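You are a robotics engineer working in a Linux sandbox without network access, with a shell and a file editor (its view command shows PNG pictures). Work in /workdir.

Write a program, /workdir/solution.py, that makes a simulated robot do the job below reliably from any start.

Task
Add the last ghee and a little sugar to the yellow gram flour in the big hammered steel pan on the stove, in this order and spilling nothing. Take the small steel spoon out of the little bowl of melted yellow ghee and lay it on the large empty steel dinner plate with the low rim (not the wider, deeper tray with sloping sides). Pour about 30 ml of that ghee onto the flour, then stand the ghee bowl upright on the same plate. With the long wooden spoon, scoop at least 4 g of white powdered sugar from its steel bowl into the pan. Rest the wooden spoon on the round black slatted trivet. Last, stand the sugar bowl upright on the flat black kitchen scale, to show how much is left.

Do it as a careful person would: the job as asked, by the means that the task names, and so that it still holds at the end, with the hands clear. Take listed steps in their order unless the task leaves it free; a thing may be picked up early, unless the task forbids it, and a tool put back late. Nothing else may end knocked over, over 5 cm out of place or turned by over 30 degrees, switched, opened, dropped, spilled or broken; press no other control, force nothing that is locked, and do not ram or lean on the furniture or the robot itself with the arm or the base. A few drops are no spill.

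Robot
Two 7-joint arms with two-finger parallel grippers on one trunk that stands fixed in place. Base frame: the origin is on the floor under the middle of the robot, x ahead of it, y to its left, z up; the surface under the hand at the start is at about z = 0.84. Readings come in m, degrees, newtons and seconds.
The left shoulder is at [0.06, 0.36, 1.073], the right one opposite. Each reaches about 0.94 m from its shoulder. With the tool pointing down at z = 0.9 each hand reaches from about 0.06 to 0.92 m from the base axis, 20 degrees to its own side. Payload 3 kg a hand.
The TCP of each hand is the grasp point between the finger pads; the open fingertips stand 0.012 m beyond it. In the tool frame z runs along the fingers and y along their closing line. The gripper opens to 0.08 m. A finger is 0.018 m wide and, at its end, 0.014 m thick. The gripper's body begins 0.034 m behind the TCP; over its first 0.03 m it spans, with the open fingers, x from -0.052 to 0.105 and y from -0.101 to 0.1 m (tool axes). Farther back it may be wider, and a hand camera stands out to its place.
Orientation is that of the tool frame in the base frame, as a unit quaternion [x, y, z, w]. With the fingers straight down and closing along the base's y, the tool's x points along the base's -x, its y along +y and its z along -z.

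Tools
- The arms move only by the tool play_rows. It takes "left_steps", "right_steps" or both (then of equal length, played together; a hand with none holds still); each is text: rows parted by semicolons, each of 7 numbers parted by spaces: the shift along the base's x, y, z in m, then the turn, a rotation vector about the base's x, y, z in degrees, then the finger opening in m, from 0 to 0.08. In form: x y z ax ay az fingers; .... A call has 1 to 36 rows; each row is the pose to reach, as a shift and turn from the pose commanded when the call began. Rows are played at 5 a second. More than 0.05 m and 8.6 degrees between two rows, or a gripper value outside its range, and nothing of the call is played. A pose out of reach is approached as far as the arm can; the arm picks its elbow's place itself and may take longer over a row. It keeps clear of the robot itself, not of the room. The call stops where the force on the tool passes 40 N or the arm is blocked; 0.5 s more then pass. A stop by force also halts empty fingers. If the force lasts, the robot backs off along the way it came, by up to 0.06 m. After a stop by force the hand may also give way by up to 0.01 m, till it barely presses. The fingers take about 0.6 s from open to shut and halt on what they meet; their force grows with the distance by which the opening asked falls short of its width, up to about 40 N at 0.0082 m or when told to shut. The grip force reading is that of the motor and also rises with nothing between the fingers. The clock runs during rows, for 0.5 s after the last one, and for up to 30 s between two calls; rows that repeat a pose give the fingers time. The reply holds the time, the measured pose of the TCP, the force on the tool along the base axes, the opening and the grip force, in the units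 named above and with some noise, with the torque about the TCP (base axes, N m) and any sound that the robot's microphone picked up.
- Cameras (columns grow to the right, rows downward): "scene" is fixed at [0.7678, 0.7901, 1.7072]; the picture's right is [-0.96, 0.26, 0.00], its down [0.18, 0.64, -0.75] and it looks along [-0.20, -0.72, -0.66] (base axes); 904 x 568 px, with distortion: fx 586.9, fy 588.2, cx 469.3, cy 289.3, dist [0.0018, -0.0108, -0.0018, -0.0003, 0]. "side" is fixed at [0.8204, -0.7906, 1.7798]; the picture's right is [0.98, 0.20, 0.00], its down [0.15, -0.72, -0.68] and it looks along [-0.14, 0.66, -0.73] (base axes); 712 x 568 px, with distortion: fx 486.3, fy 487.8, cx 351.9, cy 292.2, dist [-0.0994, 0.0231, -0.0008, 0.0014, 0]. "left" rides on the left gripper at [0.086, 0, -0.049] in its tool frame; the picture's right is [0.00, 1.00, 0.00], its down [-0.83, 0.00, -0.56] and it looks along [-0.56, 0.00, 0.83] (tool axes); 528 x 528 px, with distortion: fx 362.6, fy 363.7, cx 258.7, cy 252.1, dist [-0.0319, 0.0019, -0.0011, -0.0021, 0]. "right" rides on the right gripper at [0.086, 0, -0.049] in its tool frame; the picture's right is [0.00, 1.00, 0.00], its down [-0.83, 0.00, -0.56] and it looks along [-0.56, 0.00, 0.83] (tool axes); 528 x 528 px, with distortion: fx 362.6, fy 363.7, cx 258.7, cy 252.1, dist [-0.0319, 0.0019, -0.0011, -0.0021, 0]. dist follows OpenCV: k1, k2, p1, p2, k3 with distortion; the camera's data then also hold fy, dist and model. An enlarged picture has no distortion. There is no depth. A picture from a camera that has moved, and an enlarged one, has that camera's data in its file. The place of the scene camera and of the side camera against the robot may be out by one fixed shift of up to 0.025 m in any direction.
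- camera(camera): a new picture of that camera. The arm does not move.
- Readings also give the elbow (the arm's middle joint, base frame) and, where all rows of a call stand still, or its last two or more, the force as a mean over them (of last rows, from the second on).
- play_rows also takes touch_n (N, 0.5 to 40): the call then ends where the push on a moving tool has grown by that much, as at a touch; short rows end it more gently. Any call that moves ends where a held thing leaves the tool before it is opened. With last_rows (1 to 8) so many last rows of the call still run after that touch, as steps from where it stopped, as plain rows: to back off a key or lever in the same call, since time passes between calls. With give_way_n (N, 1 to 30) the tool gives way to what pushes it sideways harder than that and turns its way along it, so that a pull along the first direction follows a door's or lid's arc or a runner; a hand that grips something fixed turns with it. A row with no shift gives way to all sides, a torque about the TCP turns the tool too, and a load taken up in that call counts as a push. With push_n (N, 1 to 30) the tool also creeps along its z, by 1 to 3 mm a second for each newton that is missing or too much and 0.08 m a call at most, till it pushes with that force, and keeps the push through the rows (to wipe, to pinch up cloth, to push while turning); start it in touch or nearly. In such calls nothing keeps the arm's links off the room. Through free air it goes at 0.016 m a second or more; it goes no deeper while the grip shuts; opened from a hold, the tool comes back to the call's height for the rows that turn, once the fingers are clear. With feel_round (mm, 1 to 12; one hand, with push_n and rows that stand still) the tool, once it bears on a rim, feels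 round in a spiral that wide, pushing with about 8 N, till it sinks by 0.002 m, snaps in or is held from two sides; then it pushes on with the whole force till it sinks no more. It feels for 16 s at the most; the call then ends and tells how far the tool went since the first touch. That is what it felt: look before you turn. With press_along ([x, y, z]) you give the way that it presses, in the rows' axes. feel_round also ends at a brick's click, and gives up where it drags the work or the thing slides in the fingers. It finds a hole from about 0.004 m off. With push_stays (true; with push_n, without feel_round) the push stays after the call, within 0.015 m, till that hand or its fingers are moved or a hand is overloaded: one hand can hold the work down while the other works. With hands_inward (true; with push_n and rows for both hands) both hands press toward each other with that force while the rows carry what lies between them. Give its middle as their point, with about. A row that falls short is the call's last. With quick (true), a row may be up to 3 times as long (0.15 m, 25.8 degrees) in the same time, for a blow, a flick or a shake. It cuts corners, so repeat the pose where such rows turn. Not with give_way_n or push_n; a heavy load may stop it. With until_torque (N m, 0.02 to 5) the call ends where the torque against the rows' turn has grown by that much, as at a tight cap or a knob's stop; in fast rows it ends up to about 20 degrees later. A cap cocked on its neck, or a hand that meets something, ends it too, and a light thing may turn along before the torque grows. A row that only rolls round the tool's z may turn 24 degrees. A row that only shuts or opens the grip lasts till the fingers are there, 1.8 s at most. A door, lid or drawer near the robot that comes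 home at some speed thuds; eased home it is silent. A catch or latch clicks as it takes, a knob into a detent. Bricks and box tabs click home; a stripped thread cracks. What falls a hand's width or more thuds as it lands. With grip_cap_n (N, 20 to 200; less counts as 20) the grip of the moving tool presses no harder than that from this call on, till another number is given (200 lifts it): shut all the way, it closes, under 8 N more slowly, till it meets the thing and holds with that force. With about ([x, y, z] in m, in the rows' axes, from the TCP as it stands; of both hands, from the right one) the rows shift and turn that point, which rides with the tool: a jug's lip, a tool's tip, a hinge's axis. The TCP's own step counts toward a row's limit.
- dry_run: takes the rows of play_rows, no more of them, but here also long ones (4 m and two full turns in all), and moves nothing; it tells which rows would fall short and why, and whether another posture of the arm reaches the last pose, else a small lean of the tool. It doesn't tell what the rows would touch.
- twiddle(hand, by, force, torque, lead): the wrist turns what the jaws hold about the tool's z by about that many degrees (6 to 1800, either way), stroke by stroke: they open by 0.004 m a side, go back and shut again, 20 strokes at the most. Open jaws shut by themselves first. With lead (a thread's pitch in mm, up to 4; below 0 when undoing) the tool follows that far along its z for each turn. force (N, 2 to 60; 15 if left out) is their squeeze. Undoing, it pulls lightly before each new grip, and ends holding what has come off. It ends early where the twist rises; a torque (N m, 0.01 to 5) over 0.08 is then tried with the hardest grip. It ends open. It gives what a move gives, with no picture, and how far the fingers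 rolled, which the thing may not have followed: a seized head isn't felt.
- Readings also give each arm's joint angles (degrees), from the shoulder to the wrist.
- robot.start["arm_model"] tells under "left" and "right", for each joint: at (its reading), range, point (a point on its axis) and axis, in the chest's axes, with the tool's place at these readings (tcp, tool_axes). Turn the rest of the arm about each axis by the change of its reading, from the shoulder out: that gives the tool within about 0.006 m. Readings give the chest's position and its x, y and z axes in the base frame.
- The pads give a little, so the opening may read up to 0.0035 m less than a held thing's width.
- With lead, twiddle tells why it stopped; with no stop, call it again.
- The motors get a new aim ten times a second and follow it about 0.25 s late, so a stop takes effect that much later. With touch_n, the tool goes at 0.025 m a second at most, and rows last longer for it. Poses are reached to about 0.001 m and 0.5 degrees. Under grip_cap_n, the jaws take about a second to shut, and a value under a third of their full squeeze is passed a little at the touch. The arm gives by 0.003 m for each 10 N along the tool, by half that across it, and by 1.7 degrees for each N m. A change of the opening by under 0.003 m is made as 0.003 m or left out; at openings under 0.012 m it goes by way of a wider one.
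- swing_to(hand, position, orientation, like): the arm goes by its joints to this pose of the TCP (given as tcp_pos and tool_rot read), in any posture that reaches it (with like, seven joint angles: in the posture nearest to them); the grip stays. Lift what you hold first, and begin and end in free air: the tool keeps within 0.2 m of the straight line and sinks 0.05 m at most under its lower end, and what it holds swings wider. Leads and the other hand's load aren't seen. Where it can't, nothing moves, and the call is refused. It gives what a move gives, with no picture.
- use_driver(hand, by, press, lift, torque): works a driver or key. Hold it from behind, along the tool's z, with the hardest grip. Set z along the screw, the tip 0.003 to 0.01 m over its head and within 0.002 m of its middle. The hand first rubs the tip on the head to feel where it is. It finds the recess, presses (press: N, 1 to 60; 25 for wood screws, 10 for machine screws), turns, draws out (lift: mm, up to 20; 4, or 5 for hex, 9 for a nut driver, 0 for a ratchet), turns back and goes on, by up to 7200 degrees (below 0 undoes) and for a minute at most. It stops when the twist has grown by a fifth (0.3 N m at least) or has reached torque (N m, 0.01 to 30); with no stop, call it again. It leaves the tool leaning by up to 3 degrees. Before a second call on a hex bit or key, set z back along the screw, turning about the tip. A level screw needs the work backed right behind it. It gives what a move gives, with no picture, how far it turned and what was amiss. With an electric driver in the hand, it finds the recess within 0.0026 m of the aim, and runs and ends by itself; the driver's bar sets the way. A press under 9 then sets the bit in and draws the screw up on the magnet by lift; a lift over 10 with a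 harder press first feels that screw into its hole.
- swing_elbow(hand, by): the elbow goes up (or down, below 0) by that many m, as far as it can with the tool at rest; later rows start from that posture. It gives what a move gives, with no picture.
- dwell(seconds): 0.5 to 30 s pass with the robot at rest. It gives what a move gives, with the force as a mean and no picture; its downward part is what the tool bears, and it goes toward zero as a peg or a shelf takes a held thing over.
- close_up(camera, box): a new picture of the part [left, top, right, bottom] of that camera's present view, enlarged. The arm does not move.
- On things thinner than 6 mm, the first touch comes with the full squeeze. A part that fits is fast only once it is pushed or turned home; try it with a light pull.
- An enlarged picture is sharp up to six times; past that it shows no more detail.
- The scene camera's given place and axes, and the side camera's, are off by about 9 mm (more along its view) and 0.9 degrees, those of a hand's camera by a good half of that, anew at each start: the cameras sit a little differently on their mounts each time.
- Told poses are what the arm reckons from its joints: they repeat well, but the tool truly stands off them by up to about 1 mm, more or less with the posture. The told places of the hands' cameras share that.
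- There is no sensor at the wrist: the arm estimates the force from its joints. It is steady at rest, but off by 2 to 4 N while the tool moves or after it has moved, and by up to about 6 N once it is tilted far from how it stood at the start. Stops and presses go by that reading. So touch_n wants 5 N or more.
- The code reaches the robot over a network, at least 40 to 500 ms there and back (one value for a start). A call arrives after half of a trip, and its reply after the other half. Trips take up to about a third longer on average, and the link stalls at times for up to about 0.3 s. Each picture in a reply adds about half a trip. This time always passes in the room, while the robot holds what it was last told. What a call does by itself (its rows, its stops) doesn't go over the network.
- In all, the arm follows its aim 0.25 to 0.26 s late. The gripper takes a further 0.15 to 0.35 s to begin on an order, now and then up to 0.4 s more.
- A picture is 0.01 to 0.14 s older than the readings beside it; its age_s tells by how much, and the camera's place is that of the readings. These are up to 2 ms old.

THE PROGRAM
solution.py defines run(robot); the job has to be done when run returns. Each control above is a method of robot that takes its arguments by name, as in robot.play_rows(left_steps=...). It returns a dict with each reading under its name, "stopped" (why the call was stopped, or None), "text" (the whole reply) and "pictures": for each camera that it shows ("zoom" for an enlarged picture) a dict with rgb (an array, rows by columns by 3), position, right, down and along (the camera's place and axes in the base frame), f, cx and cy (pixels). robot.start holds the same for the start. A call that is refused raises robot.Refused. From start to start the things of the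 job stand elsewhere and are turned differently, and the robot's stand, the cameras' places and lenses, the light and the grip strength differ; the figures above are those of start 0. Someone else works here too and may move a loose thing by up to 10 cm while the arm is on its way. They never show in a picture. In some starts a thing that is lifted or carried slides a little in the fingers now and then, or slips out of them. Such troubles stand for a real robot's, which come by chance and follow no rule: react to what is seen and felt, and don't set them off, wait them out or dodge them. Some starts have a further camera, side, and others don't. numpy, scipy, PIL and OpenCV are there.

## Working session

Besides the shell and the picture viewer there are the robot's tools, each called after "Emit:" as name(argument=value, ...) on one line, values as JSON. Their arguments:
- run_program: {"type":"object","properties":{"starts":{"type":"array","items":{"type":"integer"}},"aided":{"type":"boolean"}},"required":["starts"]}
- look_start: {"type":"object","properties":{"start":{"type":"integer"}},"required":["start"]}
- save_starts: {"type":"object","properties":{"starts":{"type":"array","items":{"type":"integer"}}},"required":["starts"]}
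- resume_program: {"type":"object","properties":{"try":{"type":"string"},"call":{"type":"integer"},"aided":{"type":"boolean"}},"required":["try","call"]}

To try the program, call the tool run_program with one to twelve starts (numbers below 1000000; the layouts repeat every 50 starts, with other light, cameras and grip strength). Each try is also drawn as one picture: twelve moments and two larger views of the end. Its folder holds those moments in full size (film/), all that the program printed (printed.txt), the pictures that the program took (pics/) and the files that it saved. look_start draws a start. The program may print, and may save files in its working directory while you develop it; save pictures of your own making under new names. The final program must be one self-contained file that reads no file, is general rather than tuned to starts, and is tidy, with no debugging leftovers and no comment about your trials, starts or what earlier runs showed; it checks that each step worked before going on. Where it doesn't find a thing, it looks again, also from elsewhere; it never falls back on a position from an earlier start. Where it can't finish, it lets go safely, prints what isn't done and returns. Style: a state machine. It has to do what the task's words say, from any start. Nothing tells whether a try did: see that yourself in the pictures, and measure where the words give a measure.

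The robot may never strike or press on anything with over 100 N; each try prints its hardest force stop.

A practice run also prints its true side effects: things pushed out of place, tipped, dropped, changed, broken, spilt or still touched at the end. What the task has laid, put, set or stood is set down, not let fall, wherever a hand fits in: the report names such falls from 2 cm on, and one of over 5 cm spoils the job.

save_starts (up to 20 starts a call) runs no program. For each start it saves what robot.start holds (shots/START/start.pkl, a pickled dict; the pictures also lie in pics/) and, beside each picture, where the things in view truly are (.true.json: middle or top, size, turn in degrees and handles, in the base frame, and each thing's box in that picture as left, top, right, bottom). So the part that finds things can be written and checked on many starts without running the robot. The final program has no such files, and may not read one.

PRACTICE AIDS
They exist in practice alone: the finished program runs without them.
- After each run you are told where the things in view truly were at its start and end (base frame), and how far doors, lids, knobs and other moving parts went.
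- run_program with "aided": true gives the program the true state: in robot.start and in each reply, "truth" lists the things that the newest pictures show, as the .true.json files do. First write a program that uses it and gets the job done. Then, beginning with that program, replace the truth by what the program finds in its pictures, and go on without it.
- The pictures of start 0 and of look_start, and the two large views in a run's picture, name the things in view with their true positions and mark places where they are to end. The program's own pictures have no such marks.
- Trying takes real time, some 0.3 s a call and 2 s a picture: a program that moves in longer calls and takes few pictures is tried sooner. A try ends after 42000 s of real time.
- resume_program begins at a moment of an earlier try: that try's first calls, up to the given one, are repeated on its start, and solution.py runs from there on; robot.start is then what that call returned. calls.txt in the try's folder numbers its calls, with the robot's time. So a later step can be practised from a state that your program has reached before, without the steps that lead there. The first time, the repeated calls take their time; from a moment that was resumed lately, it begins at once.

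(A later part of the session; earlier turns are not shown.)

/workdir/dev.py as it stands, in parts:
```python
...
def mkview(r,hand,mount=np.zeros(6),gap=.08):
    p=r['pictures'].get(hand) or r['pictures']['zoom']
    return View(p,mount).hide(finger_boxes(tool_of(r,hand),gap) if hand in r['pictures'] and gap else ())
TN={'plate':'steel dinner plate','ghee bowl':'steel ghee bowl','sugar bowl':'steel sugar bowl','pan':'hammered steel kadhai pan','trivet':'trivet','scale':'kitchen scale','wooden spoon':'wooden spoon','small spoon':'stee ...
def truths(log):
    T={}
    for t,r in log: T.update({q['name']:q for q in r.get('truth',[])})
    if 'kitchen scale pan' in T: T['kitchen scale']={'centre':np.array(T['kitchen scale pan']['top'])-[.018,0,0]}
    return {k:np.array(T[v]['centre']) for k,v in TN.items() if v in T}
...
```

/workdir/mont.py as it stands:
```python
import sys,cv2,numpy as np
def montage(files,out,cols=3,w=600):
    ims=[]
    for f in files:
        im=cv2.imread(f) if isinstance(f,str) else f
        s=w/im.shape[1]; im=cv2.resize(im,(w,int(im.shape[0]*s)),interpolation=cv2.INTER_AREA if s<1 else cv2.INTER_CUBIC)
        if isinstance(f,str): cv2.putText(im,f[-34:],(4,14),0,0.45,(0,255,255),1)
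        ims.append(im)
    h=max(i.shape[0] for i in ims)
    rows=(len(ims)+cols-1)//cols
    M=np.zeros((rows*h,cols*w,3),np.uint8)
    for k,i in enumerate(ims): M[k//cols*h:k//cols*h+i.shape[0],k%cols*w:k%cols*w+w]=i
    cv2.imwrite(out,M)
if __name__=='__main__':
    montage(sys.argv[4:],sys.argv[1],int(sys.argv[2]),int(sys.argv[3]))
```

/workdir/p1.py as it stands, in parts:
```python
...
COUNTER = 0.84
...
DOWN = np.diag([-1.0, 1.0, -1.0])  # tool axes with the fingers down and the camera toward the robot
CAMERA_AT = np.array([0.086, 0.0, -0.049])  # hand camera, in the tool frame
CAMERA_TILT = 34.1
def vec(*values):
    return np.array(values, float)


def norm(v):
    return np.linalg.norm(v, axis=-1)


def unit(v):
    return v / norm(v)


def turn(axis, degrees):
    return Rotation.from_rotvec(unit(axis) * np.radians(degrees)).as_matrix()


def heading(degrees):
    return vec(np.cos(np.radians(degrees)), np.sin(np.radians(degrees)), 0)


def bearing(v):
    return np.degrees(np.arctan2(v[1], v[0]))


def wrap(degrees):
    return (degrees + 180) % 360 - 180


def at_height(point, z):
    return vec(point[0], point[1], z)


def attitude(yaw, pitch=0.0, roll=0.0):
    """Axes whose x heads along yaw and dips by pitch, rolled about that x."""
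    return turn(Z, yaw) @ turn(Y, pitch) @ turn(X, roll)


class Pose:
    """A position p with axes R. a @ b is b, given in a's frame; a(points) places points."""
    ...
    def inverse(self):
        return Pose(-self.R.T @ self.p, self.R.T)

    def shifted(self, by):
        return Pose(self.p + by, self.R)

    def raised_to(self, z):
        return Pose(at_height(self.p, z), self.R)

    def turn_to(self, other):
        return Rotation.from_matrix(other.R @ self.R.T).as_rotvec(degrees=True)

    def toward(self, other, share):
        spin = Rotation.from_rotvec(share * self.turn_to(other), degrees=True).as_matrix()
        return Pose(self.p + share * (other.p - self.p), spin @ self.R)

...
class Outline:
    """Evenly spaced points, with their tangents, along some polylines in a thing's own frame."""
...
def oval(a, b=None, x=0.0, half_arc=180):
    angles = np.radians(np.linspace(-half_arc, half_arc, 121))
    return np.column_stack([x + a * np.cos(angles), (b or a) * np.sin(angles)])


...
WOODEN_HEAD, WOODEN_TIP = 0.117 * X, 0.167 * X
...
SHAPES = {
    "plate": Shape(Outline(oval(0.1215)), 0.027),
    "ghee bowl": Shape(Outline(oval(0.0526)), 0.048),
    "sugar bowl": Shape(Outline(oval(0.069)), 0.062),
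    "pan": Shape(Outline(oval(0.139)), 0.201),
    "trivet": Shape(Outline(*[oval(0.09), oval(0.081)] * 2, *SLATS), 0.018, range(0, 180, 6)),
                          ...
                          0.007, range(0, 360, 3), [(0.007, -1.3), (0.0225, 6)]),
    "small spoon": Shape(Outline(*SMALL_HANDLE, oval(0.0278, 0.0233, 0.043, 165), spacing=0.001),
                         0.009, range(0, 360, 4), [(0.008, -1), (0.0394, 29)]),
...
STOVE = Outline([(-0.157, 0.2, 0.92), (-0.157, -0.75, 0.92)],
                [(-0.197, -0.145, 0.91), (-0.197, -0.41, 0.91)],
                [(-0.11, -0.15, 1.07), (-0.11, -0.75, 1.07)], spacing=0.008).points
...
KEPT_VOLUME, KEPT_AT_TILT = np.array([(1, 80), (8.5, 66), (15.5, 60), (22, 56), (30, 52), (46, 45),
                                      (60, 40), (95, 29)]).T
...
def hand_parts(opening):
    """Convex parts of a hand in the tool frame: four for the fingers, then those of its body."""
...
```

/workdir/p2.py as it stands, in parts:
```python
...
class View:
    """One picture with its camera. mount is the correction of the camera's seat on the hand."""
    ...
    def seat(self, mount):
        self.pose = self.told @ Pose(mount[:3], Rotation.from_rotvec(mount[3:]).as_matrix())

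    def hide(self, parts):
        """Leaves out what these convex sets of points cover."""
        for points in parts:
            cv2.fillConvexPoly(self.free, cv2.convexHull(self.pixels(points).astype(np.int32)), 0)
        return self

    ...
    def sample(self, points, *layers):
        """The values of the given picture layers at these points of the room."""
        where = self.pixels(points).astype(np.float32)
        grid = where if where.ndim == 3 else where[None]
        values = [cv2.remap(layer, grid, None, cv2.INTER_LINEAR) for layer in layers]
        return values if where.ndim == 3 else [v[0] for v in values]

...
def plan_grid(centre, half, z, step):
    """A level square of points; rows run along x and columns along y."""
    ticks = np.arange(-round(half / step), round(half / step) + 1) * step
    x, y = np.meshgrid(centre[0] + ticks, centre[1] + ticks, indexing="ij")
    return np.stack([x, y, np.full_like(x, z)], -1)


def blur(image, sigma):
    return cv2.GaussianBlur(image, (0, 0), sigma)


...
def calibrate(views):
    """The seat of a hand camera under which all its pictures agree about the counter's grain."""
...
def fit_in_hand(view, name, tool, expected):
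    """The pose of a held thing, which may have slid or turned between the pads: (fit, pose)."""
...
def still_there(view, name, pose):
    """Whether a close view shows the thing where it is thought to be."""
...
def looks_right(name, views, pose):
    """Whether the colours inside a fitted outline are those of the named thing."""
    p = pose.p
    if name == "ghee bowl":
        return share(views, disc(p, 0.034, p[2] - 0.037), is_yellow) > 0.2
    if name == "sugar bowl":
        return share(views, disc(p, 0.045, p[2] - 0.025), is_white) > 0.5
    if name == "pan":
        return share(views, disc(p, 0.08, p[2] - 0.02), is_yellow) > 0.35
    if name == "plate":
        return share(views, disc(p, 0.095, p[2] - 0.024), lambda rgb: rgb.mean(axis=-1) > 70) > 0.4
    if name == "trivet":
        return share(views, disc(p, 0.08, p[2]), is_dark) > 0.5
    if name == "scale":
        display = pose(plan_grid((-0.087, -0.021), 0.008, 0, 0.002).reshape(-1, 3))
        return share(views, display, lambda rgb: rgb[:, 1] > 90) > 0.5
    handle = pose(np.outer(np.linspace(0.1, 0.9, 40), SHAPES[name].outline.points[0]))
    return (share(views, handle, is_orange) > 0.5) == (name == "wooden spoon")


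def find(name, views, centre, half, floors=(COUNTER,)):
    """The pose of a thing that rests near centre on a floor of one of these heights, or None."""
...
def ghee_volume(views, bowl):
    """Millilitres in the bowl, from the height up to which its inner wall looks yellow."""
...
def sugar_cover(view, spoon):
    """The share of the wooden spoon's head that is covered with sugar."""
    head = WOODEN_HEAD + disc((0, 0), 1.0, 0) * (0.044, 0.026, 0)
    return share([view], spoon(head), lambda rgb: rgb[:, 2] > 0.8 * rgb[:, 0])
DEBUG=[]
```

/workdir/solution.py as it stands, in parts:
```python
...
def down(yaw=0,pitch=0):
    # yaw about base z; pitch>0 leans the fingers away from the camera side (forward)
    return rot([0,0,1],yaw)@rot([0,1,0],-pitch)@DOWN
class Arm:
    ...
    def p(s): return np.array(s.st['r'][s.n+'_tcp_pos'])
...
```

```bash
cd /workdir; cat > p3.py <<'E'


# -------------------------------------------------------------------------------------- motion

class Setback(Exception):
    """A step didn't work out; it may be tried again."""


class Room:
    """What stands on the counter, as columns of points to keep away from."""

    def __init__(self, places, without=()):
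        tops = [pose(SHAPES[name].outline.points[::3]) for name, pose in places.items()
                if name not in without]
        if "pan" in places:
            tops.append(STOVE + at_height(places["pan"].p, 0))
        tops = np.vstack([[(0, 0, COUNTER)], *tops])
        columns = np.vstack([tops - drop * Z for drop in np.arange(0, 0.24, 0.008)])
        self.tree = cKDTree(columns[columns[:, 2] >= COUNTER])

    def clearance(self, points):
        return min(self.tree.query(points, distance_upper_bound=0.04)[0].min(), 0.04)


def crowding(clearance):
    """A cost that reaches 1 at a clearance of a centimetre."""
    return (max(0.0, 0.03 - clearance) / 0.02) ** 4


def camera_pose(target, distance, yaw, lean):
    """The tool pose whose camera looks at target, heading along yaw, this far from straight down."""
    axes = attitude(yaw, CAMERA_TILT - lean) @ DOWN
    return Pose(target - distance * attitude(yaw, -lean) @ -Z - axes @ CAMERA_AT, axes)


class Arm:
    """One arm: the pose it was last sent to (aim), its camera, and the thing it holds (load)."""

    BRISK, STEADY, GENTLE = (0.045, 7.5), (0.022, 5.0), (0.012, 3.0)  # m and degrees a row

    def __init__(self, robot, name):
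        self.robot, self.name, self.side = robot, name, 1 if name == "left" else -1
        self.shoulder = robot.start["chest position"] + vec(0.06, 0.36 * self.side, 0)
        self.reply = robot.start
        self.aim, self.opening = self.pose, 0.08
        self.mount = np.zeros(6)
        self.load = None
        self.hold = None  # the load's pose in the tool frame

    @property
    def pose(self):
        return Pose(self.reply[f"{self.name}_tcp_pos"],
                    Rotation.from_quat(self.reply[f"{self.name}_tool_rot"]).as_matrix())

    @property
    def gap(self):
        return self.reply[f"{self.name}_finger_gap"]

    def tool_for(self, load_pose):
        return load_pose @ self.hold.inverse()

    def hand(self, tool, opening=None):
        """The convex parts of the hand at this pose."""
        opening = round(self.gap if opening is None else opening, 3)
        return [tool(part) for part in hand_parts(opening)]

    def load_body(self, tool):
        return [(tool @ self.hold)(SHAPES[self.load].body)] if self.load else []

    def solid(self, tool, opening=None):
        return np.vstack(self.hand(tool, opening) + self.load_body(tool))

    def roll(self, tool):
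        """The yaw of the tool when the wrist is in the middle of its range, and the turn from it."""
        *_, z, w = Rotation.from_matrix(tool.R @ DOWN).as_quat()
        middle = bearing(tool.p - self.shoulder) - 45 * self.side
        return middle, wrap(2 * np.degrees(np.arctan2(z, w)) - middle)

    def strain(self, tool):
        """A cost that passes 1 where the arm is stretched, folded or twisted near its limit."""
        along = tool.R[:, 2]
        flange = tool.p - 0.21 * along - self.shoulder
        reach = norm(flange - 0.088 * unit(flange - (flange @ along) * along))
        excess = vec((reach - 0.66) / 0.04, (0.34 - reach) / 0.08, (abs(self.roll(tool)[1]) - 105) / 40)
        return (np.maximum(excess, 0) ** 4).sum()

    def between(self, start, end, shares):
        """Poses on the way from start to end, turning the way that the wrist allows."""
        twist = sum(self.roll(end)) - sum(self.roll(start))
        untwisted = Pose(end.p, turn(Z, -twist) @ end.R)
        poses = [start.toward(untwisted, share) for share in shares]
        return [Pose(pose.p, turn(Z, twist * share) @ pose.R) for pose, share in zip(poses, shares)]

    def rows_needed(self, start, end, pace):
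        poses = self.between(start, end, np.linspace(0, 1, 5))
        angle = sum(norm(a.turn_to(b)) for a, b in zip(poses, poses[1:]))
        return max(norm(end.p - start.p) / pace[0], angle / pace[1])

    def play(self, poses, **options):
        """Plays up to 36 tool poses, five a second, and tells whether the last one was reached."""
        rows = "; ".join(" ".join(f"{value:.5f}" for value in
                                  (*(pose.p - self.aim.p), *self.aim.turn_to(pose), self.opening))
                         for pose in poses)
        self.reply = self.robot.play_rows(**{f"{self.name}_steps": rows}, **options)
        reached = (not self.reply["stopped"] and norm(self.pose.p - poses[-1].p) < 0.003
                   and norm(self.pose.turn_to(poses[-1])) < 1.5)
        self.aim = poses[-1] if reached else self.pose
        self.check_load()
        return reached

    def check_load(self):
        if self.load and self.gap < 0.0012:
            lost, self.load = self.load, None
            raise Setback(f"the {lost} slipped out of the fingers")

    def follow(self, poses):
        """Goes along these poses, and makes up once for an end that is a little off."""
        for part in np.array_split(poses, -(-len(poses) // 36)):
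            if self.play(part):
                continue
            near = self.rows_needed(self.aim, part[-1], self.STEADY) < 1
            if self.reply["stopped"] or not near or not self.play([part[-1]] * 2):
                raise Setback(f"the {self.name} arm was held up: {self.reply['stopped']}")

    def move(self, goal, pace=None):
        """Goes straight to goal, starting and stopping softly."""
        pace = pace or (self.STEADY if self.load else self.BRISK)
        rows = np.pi / 2 * self.rows_needed(self.aim, goal, pace)
        if rows > 0.03:
            legs = int(rows / 35) + 1
            shares = (1 - np.cos(np.linspace(0, np.pi, int(rows / legs) + 2)[1:])) / 2
            for end in self.between(self.aim, goal, np.arange(1, legs + 1) / legs):
                self.follow(self.between(self.aim, end, shares))

    def sweep(self, stations, pace):
        """Goes through these poses without stopping."""
        poses = []
        for start, end in zip([self.aim, *stations], stations):
            rows = int(self.rows_needed(start, end, pace)) + 1
            poses += self.between(start, end, np.arange(1, rows + 1) / rows)
        self.follow(poses)

    def feel(self, goal):
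        """Creeps toward goal until something is touched; returns the distance that is left."""
        rows = min(int(self.rows_needed(self.aim, goal, (0.004, 2))) + 1, 36)
        self.play(self.between(self.aim, goal, np.arange(1, rows + 1) / rows), touch_n=6)
        return norm(goal.p - self.aim.p)

    def set_fingers(self, opening):
        self.opening = opening
        self.play([self.aim] * 3)

    def wait(self, seconds):
        self.reply = self.robot.dwell(seconds=seconds)
        self.check_load()

    def picture(self):
        return View(self.robot.camera(camera=self.name)["pictures"][self.name], self.mount)

    def look(self):
        """A picture without what the fingers and their load cover."""
        return self.picture().hide(self.hand(self.aim)[:4] + self.load_body(self.aim))
E
cat > p4.py <<'E'


# ------------------------------------------------------------------------------------- the job

GHEE_WANTED = 30.0  # ml
SUGAR_WANTED = 7.0  # g, with a margin over the 4 g that are asked for
SUPPORT = {"small spoon": "plate", "ghee bowl": "plate", "wooden spoon": "trivet",
           "sugar bowl": "scale"}
FLOOR = {"plate": COUNTER + 0.003, "trivet": COUNTER + 0.018, "scale": COUNTER + 0.018}
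OPENING = {"small spoon": 0.032, "ghee bowl": 0.03, "wooden spoon": 0.038, "sugar bowl": 0.03}
WIDTH = {"small spoon": 0.012, "ghee bowl": 0.003, "wooden spoon": 0.021, "sugar bowl": 0.003}

# The wooden spoon's tip on its way through the sugar: past the bowl's middle, height, pitch.
SCOOP = [(-0.02, 0.955, 40), (-0.016, 0.885, 40), (0.004, 0.857, 40), (0.034, 0.853, 35),
         (0.047, 0.857, 27), (0.051, 0.869, 21), (0.049, 0.897, 8), (0.044, 0.925, 0)]


def grips(name, thing):
    """Ways to take a thing: its pose, the tool's pose in its frame, and a cost."""
    if "bowl" in name:
        y, z, slope = (0.0495, -0.012, -13) if name == "ghee bowl" else (-0.0675, -0.011, 5)
        on_rim = Pose((0, y, z), attitude(180, 0, -slope) @ DOWN)
        return [(Pose(thing.p, attitude(yaw)), on_rim, 0.0) for yaw in range(0, 360, 10)]
    x, z, lean = (-0.048, 0.003, 0) if name == "small spoon" else (-0.133, 0.0, 20)
    return [(thing, Pose((x + dx, 0, z), turn(Y, less - lean) @ DOWN), abs(dx) * 30 + less / 30)
            for dx in (0, -0.004, 0.006) for less in (0, 5, 10) if less <= lean]


def lying(name, point, floor, yaw):
    """The pose of a thing that lies flat on a floor of this height."""
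    height, pitch = SHAPES[name].rests[0]
    return Pose(at_height(point, floor + height), attitude(yaw, pitch))


def middle_of(support, pose):
    return pose(0.02 * X) if support == "scale" else pose.p


def rests_on(name, thing, support):
    """Whether a thing at this pose is on its support at that one."""
    allowed = {"plate": 0.07, "trivet": 0.07, "scale": 0.025}[SUPPORT[name]]
    flat = lying(name, middle_of(SUPPORT[name], support), FLOOR[SUPPORT[name]], 0)
    return norm(thing.p - flat.p) < allowed and abs(thing.p[2] - flat.p[2]) < 0.01


class Job:
    """The state machine. Each state does a piece of the job, checks it and names the next state."""

    def __init__(self, robot):
        self.robot = robot
        self.left, self.right = Arm(robot, "left"), Arm(robot, "right")
        self.places = {}  # where each thing was last seen
        self.views = []  # the latest pictures
        self.ghee_at_first = self.ghee_now = None
        self.sugar_added = 0.0
        self.steps = {self.lay_small_spoon: "lay the small spoon on the plate",
                      self.pour_ghee: "pour the ghee onto the flour",
                      self.stand_ghee_bowl: "stand the ghee bowl on the plate",
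                      self.scoop_sugar: "scoop sugar into the pan",
                      self.rest_wooden_spoon: "rest the wooden spoon on the trivet",
                      self.weigh_sugar_bowl: "stand the sugar bowl on the scale"}
        self.done = set()

    def run(self):
        state, visits = self.survey, Counter()
        while state and visits[state] < 6:
            visits[state] += 1
            try:
                state = state()
            except (Setback, self.robot.Refused) as trouble:
                print(f"{state.__name__}: {trouble}")
                self.back_off()
        self.finish()

    def after(self, step):
        self.done.add(step)
        return next((state for state in self.steps if state not in self.done), self.inspect)

    # ---- moving about

    def cost(self, arm, room, tool, opening=None):
        return arm.strain(tool) + crowding(room.clearance(arm.solid(tool, opening)))

    def room(self, *without):
        return Room(self.places, (self.left.load, self.right.load, *without))

    def travel(self, arm, goal, pace=None):
        """Up, across at the lowest height that is clear, and down to goal."""
        room = self.room()
        for height in np.arange(COUNTER + 0.16, COUNTER + 0.4, 0.03):
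            start, end = (pose.raised_to(max(pose.p[2], height)) for pose in (arm.aim, goal))
            way = arm.between(start, end, np.linspace(0, 1, 16)[1:-1])
            if all(room.clearance(arm.solid(pose)) > 0.02 for pose in way):
                break
        for pose in (start, end, goal):
            arm.move(pose, pace)

    def park(self, arm):
        aside = Pose(arm.shoulder + (0.36, 0.22 * arm.side, 0.12), DOWN)
        if arm.load:
            level = lying(arm.load, aside.p, 0, (arm.aim @ arm.hold).yaw)
            aside = Pose(aside.p, arm.tool_for(level).R)
        if norm(arm.aim.p - aside.p) > 0.01:
            self.travel(arm, aside)

    def make_way_for(self, arm):
        self.park(self.right if arm is self.left else self.left)

    def back_off(self):
        """After a setback: hands that are low go up, and empty ones open a little first."""
        for arm in (self.left, self.right):
            try:
                if not arm.load and arm.opening < 0.03:
                    arm.set_fingers(0.03)
                if arm.solid(arm.aim)[:, 2].min() < COUNTER + 0.09:
                    arm.move(arm.aim.shifted(0.08 * Z), arm.STEADY)
            except (Setback, self.robot.Refused) as trouble:
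                print(f"backing off: {trouble}")

    # ---- looking

    def look_at(self, arm, target, distance, lean, yaws):
        """A picture of target with an empty hand, from the first of the yaws that suits the arm."""
        room, arm.opening = self.room(), 0.08
        tools = [camera_pose(target, distance, yaw, lean) for yaw in yaws]
        costs = [self.cost(arm, room, tool, 0.08) + 0.02 * rank for rank, tool in enumerate(tools)]
        self.travel(arm, tools[np.argmin(costs)])
        if arm.gap < 0.07:
            arm.set_fingers(0.08)
        return arm.look()

    def floors(self, name):
        return [COUNTER, FLOOR[SUPPORT[name]]] if name in SUPPORT else [COUNTER]

    def locate(self, arm, name):
        """Finds a thing in two pictures: where it was last seen, or else from farther off."""
        self.make_way_for(arm)
        near = 0.36 if name in ("wooden spoon", "plate", "trivet", "scale") else 0.27
        for distance, half, swing in ((near, 0.12, 0), (0.42, 0.25, 60), (0.5, 0.45, -60)):
            thing = self.places[name]
            target = at_height(thing.p, COUNTER + 0.03)
            outward = bearing(target - arm.shoulder)
            across = wrap(2 * (thing.yaw + 90 - outward)) / 2 if "spoon" in name else -30 * arm.side
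            yaws = outward + across + swing + vec(0, 20, -20, 40, -40, 180, 60, -60, 90, -90)
            self.views = [self.look_at(arm, target, distance, lean, yaws) for lean in (6, 32)]
            found = find(name, self.views, target, half, self.floors(name))
            if found:
                self.places[name] = found
                return found if norm(found.p - thing.p) < 0.06 else self.locate(arm, name)
        raise Setback(f"the {name} is not to be seen")

    def update_hold(self, arm, view):
        """Finds the load in a picture, and takes note if it has slid in the fingers."""
        expected = arm.aim @ arm.hold
        fit, seen = fit_in_hand(view, arm.load, arm.aim, expected)
        DEBUG.append(("hold", arm.load, fit, (expected.inverse() @ seen).p * 1000, (expected.inverse() @ seen).pitch))
        if fit < 0.5:
            raise Setback(f"the {arm.load} is not seen in the hand")
        tilt = (expected.inverse() @ seen).tilt
        if "spoon" in arm.load or tilt > 3 or norm(seen.p - expected.p) > 0.004:
            arm.hold = arm.aim.inverse() @ seen
        return seen

    def update_own_hold(self, arm):
        view = arm.picture()
        seen = self.update_hold(arm, view)
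        return view.hide(arm.hand(arm.aim)[:4]), seen

    # ---- taking and setting down

    def take(self, arm, name):
        """Takes the thing, unless the hand has it already."""
        if arm.load != name:
            self.grasp(arm, name, self.locate(arm, name))

    def grasp(self, arm, name, seen):
        room, opening = self.room(name), OPENING[name]
        thing, grip, _ = min(grips(name, seen),
                             key=lambda way: self.cost(arm, room, way[0] @ way[1], opening) + way[2])
        tool = thing @ grip
        lowest = arm.solid(tool, opening)[:, 2].min()
        tool = tool.shifted(max(0.0, self.floor_under(tool.p) + 0.001 - lowest) * Z)
        arm.opening = opening
        self.travel(arm, tool @ Pose(-0.05 * Z))
        if not still_there(arm.look(), name, seen):
            raise Setback(f"the {name} is no longer where it was seen")
        if arm.feel(tool) > 0.004 and arm.feel(tool) > 0.004:
            raise Setback(f"the fingers met something on their way to the {name}")
        arm.set_fingers(0.0)
        if not 0.45 * WIDTH[name] < arm.gap < WIDTH[name] + 0.006:
            raise Setback(f"the fingers missed the {name}")
        arm.load, arm.hold = name, arm.aim.inverse() @ thing
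        arm.move(arm.aim.shifted(0.03 * Z), arm.GENTLE)
        arm.wait(2 if name == "small spoon" else 0.5)

    def floor_under(self, point):
        for support, radius in (("plate", 0.11), ("trivet", 0.1), ("scale", 0.1)):
            if norm((point - self.places[support].p)[:2]) < radius:
                return FLOOR[support]
        return COUNTER

    def best_spot(self, arm, spots, room):
        """Of the pairs of a pose for the load and its cost, the one that suits the arm best."""
        opening = WIDTH[arm.load] + 0.014
        spots = sorted((cost + arm.strain(arm.tool_for(spot)), rank, spot)
                       for rank, (spot, cost) in enumerate(spots))
        least, best = np.inf, None
        for cost, _, spot in spots:
            if cost < least:
                cost += crowding(room.clearance(arm.solid(arm.tool_for(spot), opening)))
                least, best = (cost, spot) if cost < least else (least, best)
        return best

    def place(self, arm, spots):
        """Carries the load to its support, looks at that again, sets the load down and checks it."""
        name, support = arm.load, SUPPORT[arm.load]
        self.make_way_for(arm)

        def choose():
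            return self.best_spot(arm, spots(), self.room(None if support == "plate" else support))

        for offset, half in (((0, 0, 0.19), 0.13), ((-0.04, 0, 0.28), 0.3), ((0.05, 0.05, 0.28), 0.3)):
            self.travel(arm, arm.tool_for(choose()).shifted(offset))
            view = self.update_own_hold(arm)[0].hide(arm.load_body(arm.aim)) if "bowl" in name else arm.look()
            found = find(support, [view], self.places[support].p, half)
            if found:
                self.places[support] = found
                break
        else:
            raise Setback(f"the {support} is not to be seen")
        self.set_down(arm, choose())
        if not self.is_in_place(arm, name):
            raise Setback(f"the {name} is not on the {support}")

    def set_down(self, arm, spot):
        """Lowers the load until it touches, lets go and draws back."""
        name, tool = arm.load, arm.tool_for(spot)
        if name == "wooden spoon":  # comes in low, under what may overhang the stove's edge
            self.travel(arm, tool.shifted(vec(-0.05, 0, 0.06)))
            arm.move(tool.shifted(0.03 * Z))
        else:
            self.travel(arm, tool.shifted(0.03 * Z))
        self.places[name] = spot
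        left = arm.feel(tool.shifted(-0.008 * Z))
        if left > 0.012:
            left = arm.feel(tool.shifted(-0.008 * Z))
        DEBUG.append(("down", name, left))
        if left > 0.024:
            raise Setback(f"the {name} touched something too early")
        if not arm.reply["stopped"]:
            raise Setback(f"nothing bears the {name}")
        arm.load = None
        arm.set_fingers(WIDTH[name] + (0.022 if "bowl" in name else 0.012))
        arm.move(arm.aim @ Pose(-0.04 * Z), arm.STEADY)

    def is_in_place(self, arm, name):
        thing, support = self.locate(arm, name), SUPPORT[name]
        self.places[support] = (find(support, self.views, self.places[support].p, 0.12)
                                or self.locate(arm, support))
        return rests_on(name, thing, self.places[support])

    def counter_spots(self, name):
        """Places on the bare counter between the plate and the stove."""
        plate, pan = self.places["plate"].p, self.places["pan"].p
        for x, y, yaw in product(np.arange(plate[0] + 0.12, pan[0] - 0.24, 0.02),
                                 np.arange(plate[1], pan[1] + 0.04, 0.02), range(0, 360, 30)):
            if self.floor_under(vec(x, y, 0)) == COUNTER:
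                yield lying(name, (x, y), COUNTER, yaw), 0.3 * norm(vec(x, y, 0) - at_height(plate, 0))

    def ghee_bowl_spot(self):
        """On the plate, away from the wooden spoon's handle and toward the robot."""
        plate = at_height(self.places["plate"].p, 0)
        handle = at_height(self.places["wooden spoon"](-0.168 * X), 0)
        return plate + 0.042 * unit(unit(plate - handle) - 0.9 * X)

    def plate_spots(self, name):
        plate, kept = self.places["plate"].p, self.ghee_bowl_spot()
        for radius, angle, yaw in product((0.02, 0.035, 0.045, 0.055), range(0, 360, 15),
                                          range(0, 360, 15)):
            spot = lying(name, plate + radius * heading(angle), FLOOR["plate"], yaw)
            body = spot(SHAPES[name].body)
            if name == "ghee bowl":
                yield spot, 8 * norm(at_height(spot.p, 0) - kept)
            elif norm((body - plate)[:, :2]).max() < 0.097:
                yield spot, crowding(norm((body - kept)[:, :2]).min() - 0.05)

    def trivet_spots(self):
        """With the spoon's weight over the trivet, across its slats, the hand toward the robot."""
        trivet = self.places["trivet"]
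        for yaw, back, aside in product(range(0, 360, 5), (0.02, 0.035, 0.05), (0, -0.015, 0.015, -0.03, 0.03)):
            point = trivet.p + turn(Z, yaw) @ vec(-back, aside, 0)
            along_slats = max(0.0, abs(heading(yaw) @ trivet.R[:, 0]) - 0.9)
            cost = 12 * norm(vec(back - 0.02, aside)) + 6 * along_slats + 0.5 * (1 - heading(yaw)[0])
            yield lying("wooden spoon", point, FLOOR["trivet"], yaw), cost

    # ---- the states

    def survey(self):
        """Calibrates both hand cameras over the counter and finds the things of the job."""
        views = []
        for arm in (self.left, self.right):
            own = [arm.look()] if arm.aim.p[2] > COUNTER + 0.4 else []
            self.make_way_for(arm)
            for x, y, distance, yaw, lean in ((0.47, 0.29, 0.55, 0, 3), (0.5, 0.17, 0.48, -65, 12),
                                              (0.55, 0.31, 0.48, 35, 15)):
                target = vec(x, y * arm.side, COUNTER)
                own.append(self.look_at(arm, target, distance, lean, [yaw * arm.side]))
            if arm is self.left:
                own.append(self.look_at(arm, vec(0.85, 0.15, COUNTER + 0.2), 0.45, 30, [-10]))
                pan_view = own.pop()
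            arm.mount = calibrate(own)
            views += own
        pan_view.seat(self.left.mount)
        for name in ("pan", "plate", "ghee bowl", "sugar bowl", "trivet", "scale", "wooden spoon"):
            found = (find(name, [pan_view], (0.9, 0.1), 0.4) if name == "pan"
                     else find(name, views, (0.5, 0), 0.65))
            if not found:
                raise Setback(f"the {name} is not to be seen")
            self.places[name] = found
        self.places["small spoon"] = (find("small spoon", views[-3:], self.places["ghee bowl"].p, 0.06)
                                      or self.places["ghee bowl"])
        return self.lay_small_spoon

    def lay_small_spoon(self):
        self.take(self.right, "small spoon")
        self.place(self.right, lambda: self.plate_spots("small spoon"))
        return self.after(self.lay_small_spoon)

    def pour_ghee(self):
        arm = self.left
        if not arm.load:
            bowl = self.locate(arm, "ghee bowl")
            self.ghee_now = ghee_volume(self.views, bowl)
            self.ghee_at_first = self.ghee_at_first or self.ghee_now
            self.grasp(arm, "ghee bowl", bowl)
        keep = self.ghee_at_first - GHEE_WANTED
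        self.update_own_hold(arm)
        self.travel(arm, self.pouring(0))
        view, _ = self.update_own_hold(arm)
        pan = find("pan", [view.hide(arm.load_body(arm.aim))], self.places["pan"].p, 0.12)
        DEBUG.append(("pan", pan and pan.p - self.places["pan"].p))
        brim = np.interp(self.ghee_now, KEPT_VOLUME, KEPT_AT_TILT) - 6
        tilt = np.interp(keep, KEPT_VOLUME, KEPT_AT_TILT)
        arm.sweep([self.pouring(angle) for angle in np.linspace(0, brim, 8)], (0.02, 4))
        self.update_own_hold(arm)
        arm.sweep([self.pouring(angle) for angle in np.linspace(brim, tilt, 4)], (0.01, 1.5))
        arm.wait(3)
        arm.sweep([self.pouring(angle) for angle in np.linspace(tilt, 36, 4)], (0.02, 4))
        arm.wait(3)
        arm.sweep([self.pouring(angle) for angle in np.linspace(36, 0, 8)], (0.02, 4))
        arm.wait(1.5)
        view, bowl = self.update_own_hold(arm)
        self.ghee_now = ghee_volume([view], bowl)
        print(f"ghee: {self.ghee_at_first:.0f} ml at first, {self.ghee_now:.0f} ml left, tilt {tilt:.1f}")
        return self.after(self.pour_ghee)

    def pouring(self, tilt):
        """The tool pose that holds the ghee bowl's lip over the flour, or short of it when upright."""
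        pan = self.places["pan"].p
        outward = bearing(pan - self.left.shoulder)
        lip = pan - np.interp(tilt, (0, 35), (0.215, 0.055)) * heading(outward)
        lip[2] += np.interp(tilt, (0, 45), (0.084, 0.039))
        return self.left.tool_for(Pose(lip, attitude(outward + 47, -tilt)) @ Pose(0.053 * X))

    def stand_ghee_bowl(self):
        self.take(self.left, "ghee bowl")
        self.place(self.left, lambda: self.plate_spots("ghee bowl"))
        self.ghee_now = ghee_volume(self.views, self.places["ghee bowl"])
        print(f"poured about {self.ghee_at_first - self.ghee_now:.0f} ml of ghee, {self.ghee_now:.0f} ml left")
        return self.after(self.stand_ghee_bowl)

    def scooping(self, yaw):
        bowl = self.places["sugar bowl"].p
        return [self.right.tool_for(Pose(at_height(bowl + past * heading(yaw), z), attitude(yaw, pitch))
                                    @ Pose(-WOODEN_TIP)) for past, z, pitch in SCOOP]

    def watch_spoon(self):
        """A picture of the wooden spoon by the other hand, and the spoon's pose in it."""
        view = self.left.look().hide(self.right.hand(self.right.aim))
        return view, self.update_hold(self.right, view)

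    def scoop_sugar(self):
        arm = self.right
        self.take(arm, "wooden spoon")
        bowl = self.locate(self.left, "sugar bowl")
        room, outward = self.room("sugar bowl"), bearing(bowl.p - arm.shoulder)
        costs = {yaw: max(self.cost(arm, room, tool) for tool in self.scooping(yaw)) + abs(yaw - outward) / 200
                 for yaw in outward + np.arange(-40, 41, 5)}
        yaw = min(costs, key=costs.get)
        DEBUG.append(("scoop", yaw, costs[yaw]))
        if costs[yaw] > 1.5:
            return self.fetch_sugar_bowl
        self.look_at(self.left, at_height(bowl.p - 0.06 * heading(yaw), COUNTER + 0.12), 0.36, 48,
                     yaw - vec(105, 115, 95, 125, 85, 135))
        self.travel(arm, self.scooping(yaw)[0])
        view, _ = self.watch_spoon()
        again = find("sugar bowl", [view.hide(arm.load_body(arm.aim))], bowl.p, 0.03)
        if not again or norm(again.p - bowl.p) > 0.006:
            raise Setback("the sugar bowl is no longer where it was seen")
        stations = self.scooping(yaw)
        arm.sweep(stations[:2], arm.GENTLE)
        arm.sweep(stations[2:], (0.006, 2.5))
        arm.wait(1)
        cover = sugar_cover(*self.watch_spoon())
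        print("cover", cover)
        if cover < 0.15:
            raise Setback("the spoon came up with too little sugar")
        return self.tip_sugar

    def fetch_sugar_bowl(self):
        """Brings the sugar bowl to where the wooden spoon can reach into it."""
        self.take(self.left, "sugar bowl")
        self.update_own_hold(self.left)
        self.set_down(self.left, self.best_spot(self.left, self.counter_spots("sugar bowl"), self.room()))
        return self.scoop_sugar

    def tip_sugar(self):
        arm, pan = self.right, self.places["pan"].p
        if not arm.load:
            return self.scoop_sugar
        yaw = bearing(pan - arm.shoulder)

        def over_pan(roll):
            head = pan - 0.045 * heading(yaw) + 0.048 * Z
            return arm.tool_for(Pose(head, attitude(yaw, 0, roll)) @ Pose(-WOODEN_HEAD))

        self.look_at(self.left, pan - 0.06 * heading(yaw), 0.42, 55, yaw - vec(80, 70, 90, 60))
        self.travel(arm, over_pan(0), arm.GENTLE)
        view, spoon = self.watch_spoon()
        before = sugar_cover(view, spoon)
        arm.move(over_pan(0), arm.GENTLE)
        arm.sweep([over_pan(roll) for roll in range(-10, -91, -10)], (0.02, 4))
        arm.wait(1)
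        arm.sweep([over_pan(roll) for roll in range(-80, 1, 10)], (0.03, 6))
        left = sugar_cover(*self.watch_spoon())
        self.sugar_added += 28 * (before ** 1.3 - left ** 1.3)
        print(f"added about {self.sugar_added:.0f} g of sugar", before, left)
        return self.scoop_sugar if self.sugar_added < SUGAR_WANTED else self.after(self.scoop_sugar)

    def rest_wooden_spoon(self):
        self.take(self.right, "wooden spoon")
        self.place(self.right, self.trivet_spots)
        return self.after(self.rest_wooden_spoon)

    def weigh_sugar_bowl(self):
        self.take(self.left, "sugar bowl")
        self.update_own_hold(self.left)
        self.place(self.left, lambda: [
            (lying("sugar bowl", middle_of("scale", self.places["scale"]), FLOOR["scale"], yaw), 0)
            for yaw in range(0, 360, 10)])
        return self.after(self.weigh_sugar_bowl)

    def inspect(self):
        return None

    def finish(self):
        """Sets down what is still held, takes the hands away and says what isn't done."""
        for arm in (self.left, self.right):
            try:
                if arm.load:
                    self.set_down(arm, self.best_spot(arm, self.counter_spots(arm.load), self.room()))
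                self.park(arm)
            except (Setback, self.robot.Refused) as trouble:
                print(f"finishing: {trouble}")
        undone = [text for step, text in self.steps.items() if step not in self.done]
        print("Not done: " + "; ".join(undone) if undone else "All done.")


def run(robot):
    Job(robot).run()
E
cat > pdev.py <<'E'


# ---- dev wrapper
import pickle, traceback
class Spy:
    def __init__(s, r): s._r=r; s.log=[]; s.start=r.start; s.Refused=r.Refused; s.n=0; s.job=None; s.last=r.start
    def __getattr__(s, k):
        f=getattr(s._r,k)
        def g(**kw):
            r=f(**kw); s.n+=1
            st=[fr.name for fr in traceback.extract_stack() if hasattr(Job,fr.name) and fr.name!='run']
            while DEBUG: s.log.append(dict(n=s.n-1,debug=DEBUG.pop(0)))
            e=dict(n=s.n,call=k,stack=st,reply={a:b for a,b in r.items() if a!='text' or r['stopped'] or 'sound' in b or 'heard' in b},
                   arms={a.name:dict(aim=(a.aim.p,a.aim.R),load=a.load,hold=a.hold and (a.hold.p,a.hold.R),mount=a.mount,gap=a.gap) for a in (s.job.left,s.job.right)},
                   places={n:(p.p,p.R) for n,p in s.job.places.items()},kw={a:(b if 'steps' not in a else b.count(';')+1) for a,b in kw.items()})
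            s.log.append(e)
            return r
        return g
def run(robot):
    spy=Spy(robot); spy.job=job=Job(spy)
    try: job.run()
    finally:
        while DEBUG: spy.log.append(dict(n=spy.n,debug=DEBUG.pop(0)))
        pickle.dump(spy.log,open('log.pkl','wb'))
E
cat > build.sh <<'E'
cd /workdir; cat p1.py p2.py p3.py p4.py > solution.py; [ "$1" = dev ] && cat pdev.py >> solution.py; python3 -c "import ast;ast.parse(open('solution.py').read())" && wc -l solution.py
E
sh build.sh dev; sed -i 's/^exec.*/exec("".join(open(f"p{k}.py").read() for k in (1,2,3,4)))/' dev.py
cat > sim.py <<'E'
# offline planning check over the 50 layouts (no physics): costs and clearances of the chosen poses
from dev import *
import json
class Fake:
    start=pickle.load(open('shots/0/start.pkl','rb')); Refused=KeyError
def layout(s):
    T={}
    for f in glob.glob(f'shots/{s}/pics/*.true.json'):
        d=json.load(open(f))
        for t in (d if isinstance(d,list) else d.get('things',d)): T[t['name']]=t
    c=lambda n:np.array(T[TN[n]]['centre']); pan=c('pan'); sh=at_height(pan-[.95,.15,0],0)
    P={'pan':Pose(at_height(pan,1.041)),'plate':Pose(at_height(c('plate'),.867)),'ghee bowl':Pose(at_height(c('ghee bowl'),.888)),'sugar bowl':Pose(at_height(c('sugar bowl'),.902)),
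       'trivet':Pose(at_height(c('trivet'),.858),attitude(T['trivet']['yaw']+TRIV)),'scale':Pose(vec(.42,.39,.858)+sh),'wooden spoon':Pose(at_height(c('wooden spoon'),.8625),attitude(90,6)),'small spoon':Pose(vec(.613,-.069,.8794)+sh,attitude(40,28.3))}
    return P
TRIV=float(sys.argv[1]) if len(sys.argv)>1 else 0
def clutter(pan):
    pts=np.vstack([Outline([(-.32,-.61,.858),(-.32,-.78,.858)],[(-.345,-.73,.858),(-.285,-.73,.858)],spacing=.005).points,Outline(oval(.057),spacing=.005).points+(-.25,-.8,.97)])+at_height(pan,0)
    return cKDTree(np.vstack([pts-k*.005*Z for k in range(27)]))
if __name__=='__main__':
  for s in range(50):
    j=Job(Fake); j.places=layout(s); out=f'{s:2d}'; t0=time.time()
    def grasp(arm,name):
        global out
        room=j.room(name); o=OPENING[name]
        th,g,_=min(grips(name,j.places[name]),key=lambda w:j.cost(arm,room,w[0]@w[1],o)+w[2])
        out+=f' |{name[:2]} g{arm.strain(th@g):.1f}/{room.clearance(arm.solid(th@g,o))*1e3:.0f}'+(f' l{(g@Pose((0,0,0),DOWN)).pitch:.0f}' if 'woo' in name else '')
        arm.load,arm.hold=name,g.inverse()
    def put(arm,spots,sup):
        global out
        room=j.room(None if sup=='plate' else sup); sp=j.best_spot(arm,spots,room); t=arm.tool_for(sp); sol=arm.solid(t,WIDTH[arm.load]+.014)
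        out+=f' p{arm.strain(t):.1f},{arm.strain(t.shifted(.19*Z)):.1f}/{room.clearance(sol)*1e3:.0f} {((sp.p-j.places[sup].p)[:2]*1e3).round().astype(int)}y{sp.yaw:.0f}'
        if sup=='trivet': out+=f' c{clutter(j.places["pan"].p).query(sol)[0].min()*1e3:.0f}'
        j.places[arm.load]=sp; arm.load=None
    L,R=j.left,j.right
    grasp(R,'small spoon'); put(R,j.plate_spots('small spoon'),'plate')
    grasp(L,'ghee bowl'); out+=' pour%.1f'%max(L.strain(j.pouring(a)) for a in range(0,60,5)); put(L,j.plate_spots('ghee bowl'),'plate')
    grasp(R,'wooden spoon'); room=j.room('sugar bowl'); ow=bearing(j.places['sugar bowl'].p-R.shoulder)
    out+=' sc%.1f'%min(max(j.cost(R,room,t,.02) for t in j.scooping(y)) for y in ow+np.arange(-40,41,5)); put(R,j.trivet_spots(),'trivet')
    grasp(L,'sugar bowl'); put(L,[(lying('sugar bowl',middle_of('scale',j.places['scale']),.858,y),0) for y in range(0,360,10)],'scale')
    if len(sys.argv)<3 or s in map(int,sys.argv[2:]): print(out.replace('[ ','[').replace('  ',' ').replace('0.0','0'))
E
python3 - <<'E'
from dev import *
M=pickle.load(open('tmp/mounts.pkl','rb'))
for d in sorted(glob.glob('runs/010_*'))[:2]:
    log=pickle.load(open(d+'/log.pkl','rb')); T={}
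    for t,r in log: T.update({q['name']:q for q in r.get('truth',[])})
    S=[mkview(r,h,M[d,h]) for h,tag in (('left','L'),('right','R')) for t,r in log if t in(tag,'start')]
    print(T['trivet']['yaw'],find('trivet',S,(.5,0),.65).yaw)
E
```

```text
1185 solution.py
-88.0 92.37000398673041
-83.0 97.2569958731625
```

```bash
cd /workdir; time python3 sim.py 0 > tmp/sim.txt; head -4 tmp/sim.txt; echo; cut -d'|' -f1,4,5 tmp/sim.txt
```

```text
 0 |sm g0/19 p0,0/14 [53 -14]y75 |gh g0/35 pour0.2 p0,0/24 [-39 -22]y15 |wo g0/17 l-20 sc0 p0,0/40 [-8 -18]y65 c139 |su g0/40 p0,0/40 [20 0]y30
 1 |sm g0/20 p0,0/14 [53 -14]y75 |gh g0/34 pour0 p0,0/24 [-39 -22]y15 |wo g0/17 l-20 sc0 p0.1,0/28 [ 7 -24]y70 c96 |su g0/40 p0,0/40 [20 0]y100
 2 |sm g0/20 p0.1,0/14 [53 -14]y75 |gh g0/31 pour0 p0,0/24 [-39 -22]y15 |wo g0/17 l-20 sc0 p0.1,0.1/20 [-22 12]y-65 c100 |su g0/40 p0,0/40 [20 0]y90
 3 |sm g0/19 p0.1,0/14 [53 -14]y75 |gh g0/35 pour0 p0,0/24 [-39 -22]y15 |wo g0/17 l-20 sc0 p0.1,0.1/17 [-8 18]y-65 c87 |su g0/40 p0,0/40 [20 0]y90

 0 |wo g0/17 l-20 sc0 p0,0/40 [-8 -18]y65 c139 |su g0/40 p0,0/40 [20 0]y30
 1 |wo g0/17 l-20 sc0 p0.1,0/28 [ 7 -24]y70 c96 |su g0/40 p0,0/40 [20 0]y100
 2 |wo g0/17 l-20 sc0 p0.1,0.1/20 [-22 12]y-65 c100 |su g0/40 p0,0/40 [20 0]y90
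 3 |wo g0/17 l-20 sc0 p0.1,0.1/17 [-8 18]y-65 c87 |su g0/40 p0,0/40 [20 0]y90
 4 |wo g0/17 l-20 sc0 p0,0/26 [-5 -19]y75 c95 |su g0/35 p0,0/40 [20 0]y100
 5 |wo g0/17 l-20 sc0 p0,0/40 [-2 -20]y85 c106 |su g0/38 p0.2,0/40 [20 0]y100
 6 |wo g0.8/12 l-10 sc0 p0.1,0/40 [-8 -18]y65 c174 |su g0/36 p0.1,0/40 [20 0]y80
 7 |wo g0.2/17 l-20 sc0 p0,0/40 [-13 -15]y50 c68 |su g0/36 p0,0/40 [20 0]y80
 8 |wo g0/17 l-20 sc0 p0,0/21 [-2 -20]y85 c23 |su g0/40 p0.2,0/40 [20 0]y100
 9 |wo g0.1/12 l-10 sc0 p0,0/20 [-22 -12]y65 c36 |su g0/32 p0.2,0/40 [20 0]y90
10 |wo g0.1/12 l-10 sc0 p0,0/40 [-8 -18]y65 c39 |su g0/32 p0.2,0/40 [20 0]y90
11 |wo g0/17 l-20 sc0 p0,0/40 [-8 -18]y65 c112 |su g0/40 p0,0/40 [20 0]y30
12 |wo g0/17 l-20 sc0 p0.1,0/40 [ 5 -24]y65 c31 |su g0/40 p0.2,0/40 [20 0]y100
13 |wo g0/17 l-20 sc0 p0,0/33 [10 -17]y120 c39 |su g0/32 p0.2,0/40 [20 0]y100
14 |wo g0/17 l-20 sc0 p0.1,0/25 [ 9 -37]y80 c64 |su g0/40 p0.2,0/40 [20 0]y100
15 |wo g0.2/17 l-20 sc0 p0.1,0.1/20 [-8 18]y-65 c99 |su g0/32 p0,0/40 [20 0]y80
16 |wo g0/17 l-20 sc0 p0.1,0.1/22 [-8 18]y-65 c103 |su g0/40 p0,0/40 [20 0]y90
17 |wo g0/17 l-20 sc0 p0,0/23 [-32 -17]y85 c2 |su g0/40 p0.2,0/40 [20 0]y100
18 |wo g0.1/12 l-10 sc0 p0,0/40 [-8 -18]y65 c39 |su g0/40 p0.2,0/40 [20 0]y90
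19 |wo g0/17 l-20 sc0 p0,0/25 [-7 -19]y70 c119 |su g0/40 p0,0/40 [20 0]y30
20 |wo g0/17 l-20 sc0 p0,0/40 [-8 -18]y65 c130 |su g0/36 p0,0/40 [20 0]y100
21 |wo g0/17 l-20 sc0 p0,0/18 [-24  8]y-55 c71 |su g0/40 p0,0/40 [20 0]y30
22 |wo g0/17 l-20 sc0 p0,0/40 [-11 -16]y55 c57 |su g0/34 p0,0/40 [20 0]y90
23 |wo g0/17 l-20 sc0 p0.2,0.2/21 [-22 12]y-65 c99 |su g0/40 p0,0/40 [20 0]y100
24 |wo g0/17 l-20 sc0.3 p0,0/28 [-3 -20]y80 c8 |su g0/33 p0,0/40 [20 0]y30
25 |wo g0/17 l-20 sc0 p0,0/23 [-17 -19]y85 c22 |su g0/33 p0.2,0/40 [20 0]y100
26 |wo g0/17 l-20 sc0 p0,0/40 [13 -15]y130 c25 |su g0/40 p0,0/40 [20 0]y100
27 |wo g0/17 l-20 sc0 p0.1,0/19 [-3 -20]y80 c65 |su g0/40 p0.2,0/40 [20 0]y100
28 |wo g0.2/17 l-20 sc0 p0,0/40 [-13 -15]y50 c127 |su g0/40 p0,0/40 [20 0]y80
29 |wo g0/17 l-20 sc0 p0,0/21 [-40 -23]y70 c40 |su g0/40 p0.2,0/40 [20 0]y100
30 |wo g0.2/17 l-20 sc0 p0,0/17 [-8 18]y-65 c87 |su g0/35 p0,0/40 [20 0]y80
31 |wo g0/17 l-20 sc0 p0,0/29 [-5 -19]y75 c3 |su g0/40 p0,0/40 [20 0]y90
32 |wo g0.8/12 l-10 sc0 p0,0/40 [-10 -17]y60 c45 |su g0/40 p0.1,0/40 [20 0]y80
33 |wo g0/17 l-20 sc0 p0.1,0.1/20 [-36  5]y-65 c107 |su g0/37 p0,0/40 [20 0]y90
34 |wo g0/17 l-20 sc0 p0,0/34 [ 5 -19]y105 c54 |su g0/33 p0,0/40 [20 0]y90
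35 |wo g0/17 l-20 sc0 p0,0/40 [-11 -16]y55 c57 |su g0/40 p0,0/40 [20 0]y90
36 |wo g0/17 l-20 sc0.1 p0.1,0/40 [-8 -18]y65 c96 |su g0/40 p0,0/40 [20 0]y100
37 |wo g0.1/12 l-10 sc0 p0,0/30 [14 -14]y135 c43 |su g0/30 p0.2,0/40 [20 0]y90
38 |wo g0/17 l-20 sc0 p0,0/23 [-30 -23]y60 c31 |su g0/32 p0,0/40 [20 0]y100
39 |wo g0/17 l-20 sc0 p0,0/31 [-2 -20]y85 c74 |su g0/40 p0.2,0/40 [20 0]y100
40 |wo g0/17 l-20 sc0 p0.4,0.4/21 [-28 25]y-65 c117 |su g0/40 p0.2,0/40 [20 0]y100
41 |wo g0/17 l-20 sc0 p0,0/36 [-7 -19]y70 c129 |su g0/37 p0,0/40 [20 0]y90
42 |wo g0/17 l-20 sc0 p0,0/39 [-7 -19]y70 c135 |su g0/39 p0,0/40 [20 0]y30
43 |wo g0/17 l-20 sc0 p0,0/25 [-7 -19]y70 c1 |su g0/36 p0.2,0/40 [20 0]y100
44 |wo g0.2/17 l-20 sc0 p0,0/25 [ 3 -25]y60 c129 |su g0/40 p0,0/40 [20 0]y80
45 |wo g0.8/12 l-10 sc0 p0,0/40 [-10 -17]y60 c45 |su g0/39 p0.1,0/40 [20 0]y80
46 |wo g0/17 l-20 sc0 p0,0/40 [-14 -14]y45 c80 |su g0/40 p0,0/40 [20 0]y30
47 |wo g0/17 l-20 sc0 p0,0/28 [-3 -20]y80 c16 |su g0/40 p0,0/40 [20 0]y30
48 |wo g0.1/12 l-10 sc0 p0.1,0.1/22 [-8 18]y-65 c102 |su g0/40 p0.2,0/40 [20 0]y90
49 |wo g0/17 l-20 sc0 p0,0/22 [ 2 -38]y70 c127 |su g0/40 p0,0/40 [20 0]y30
real	0m50.558s
user	0m50.030s
sys	0m0.086s
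```

```bash
cd /workdir; cat > t15.py <<'E'
from dev import *
M=pickle.load(open('tmp/mounts.pkl','rb'))
ims=[]
for d in sorted(glob.glob('runs/010_*')):
    log=pickle.load(open(d+'/log.pkl','rb')); T=truths(log)
    vs=[mkview(r,'right',M[d,'right']) for k,r in log if k in('R','start')]
    grid=plan_grid(T['trivet'],.3,COUNTER+.012,.003)
    G=[]
    for v in vs:
        g,f=v.sample(grid,blur(v.grey,1),v.free); G.append(np.where(f>.99,g,np.nan))
    G=np.array(G); cnt=(~np.isnan(G)).sum(0); m=np.nan_to_num(np.fmin.reduce(G),nan=0)
    med=np.median(m[cnt>=2]); e=(m-med)*(cnt>=1)
    im=np.dstack([np.clip(e*150+60,0,255)]*3).astype(np.uint8); im[(e>.75)&(cnt>=2)]=(0,0,255); im[(e>.75)&(cnt==1)]=(0,255,0)
    ims.append(np.ascontiguousarray(im[::-1,::-1]))
montage(ims,'tmp/m.jpg',6,300)
E
python3 t15.py
```

```text
(no output)
```

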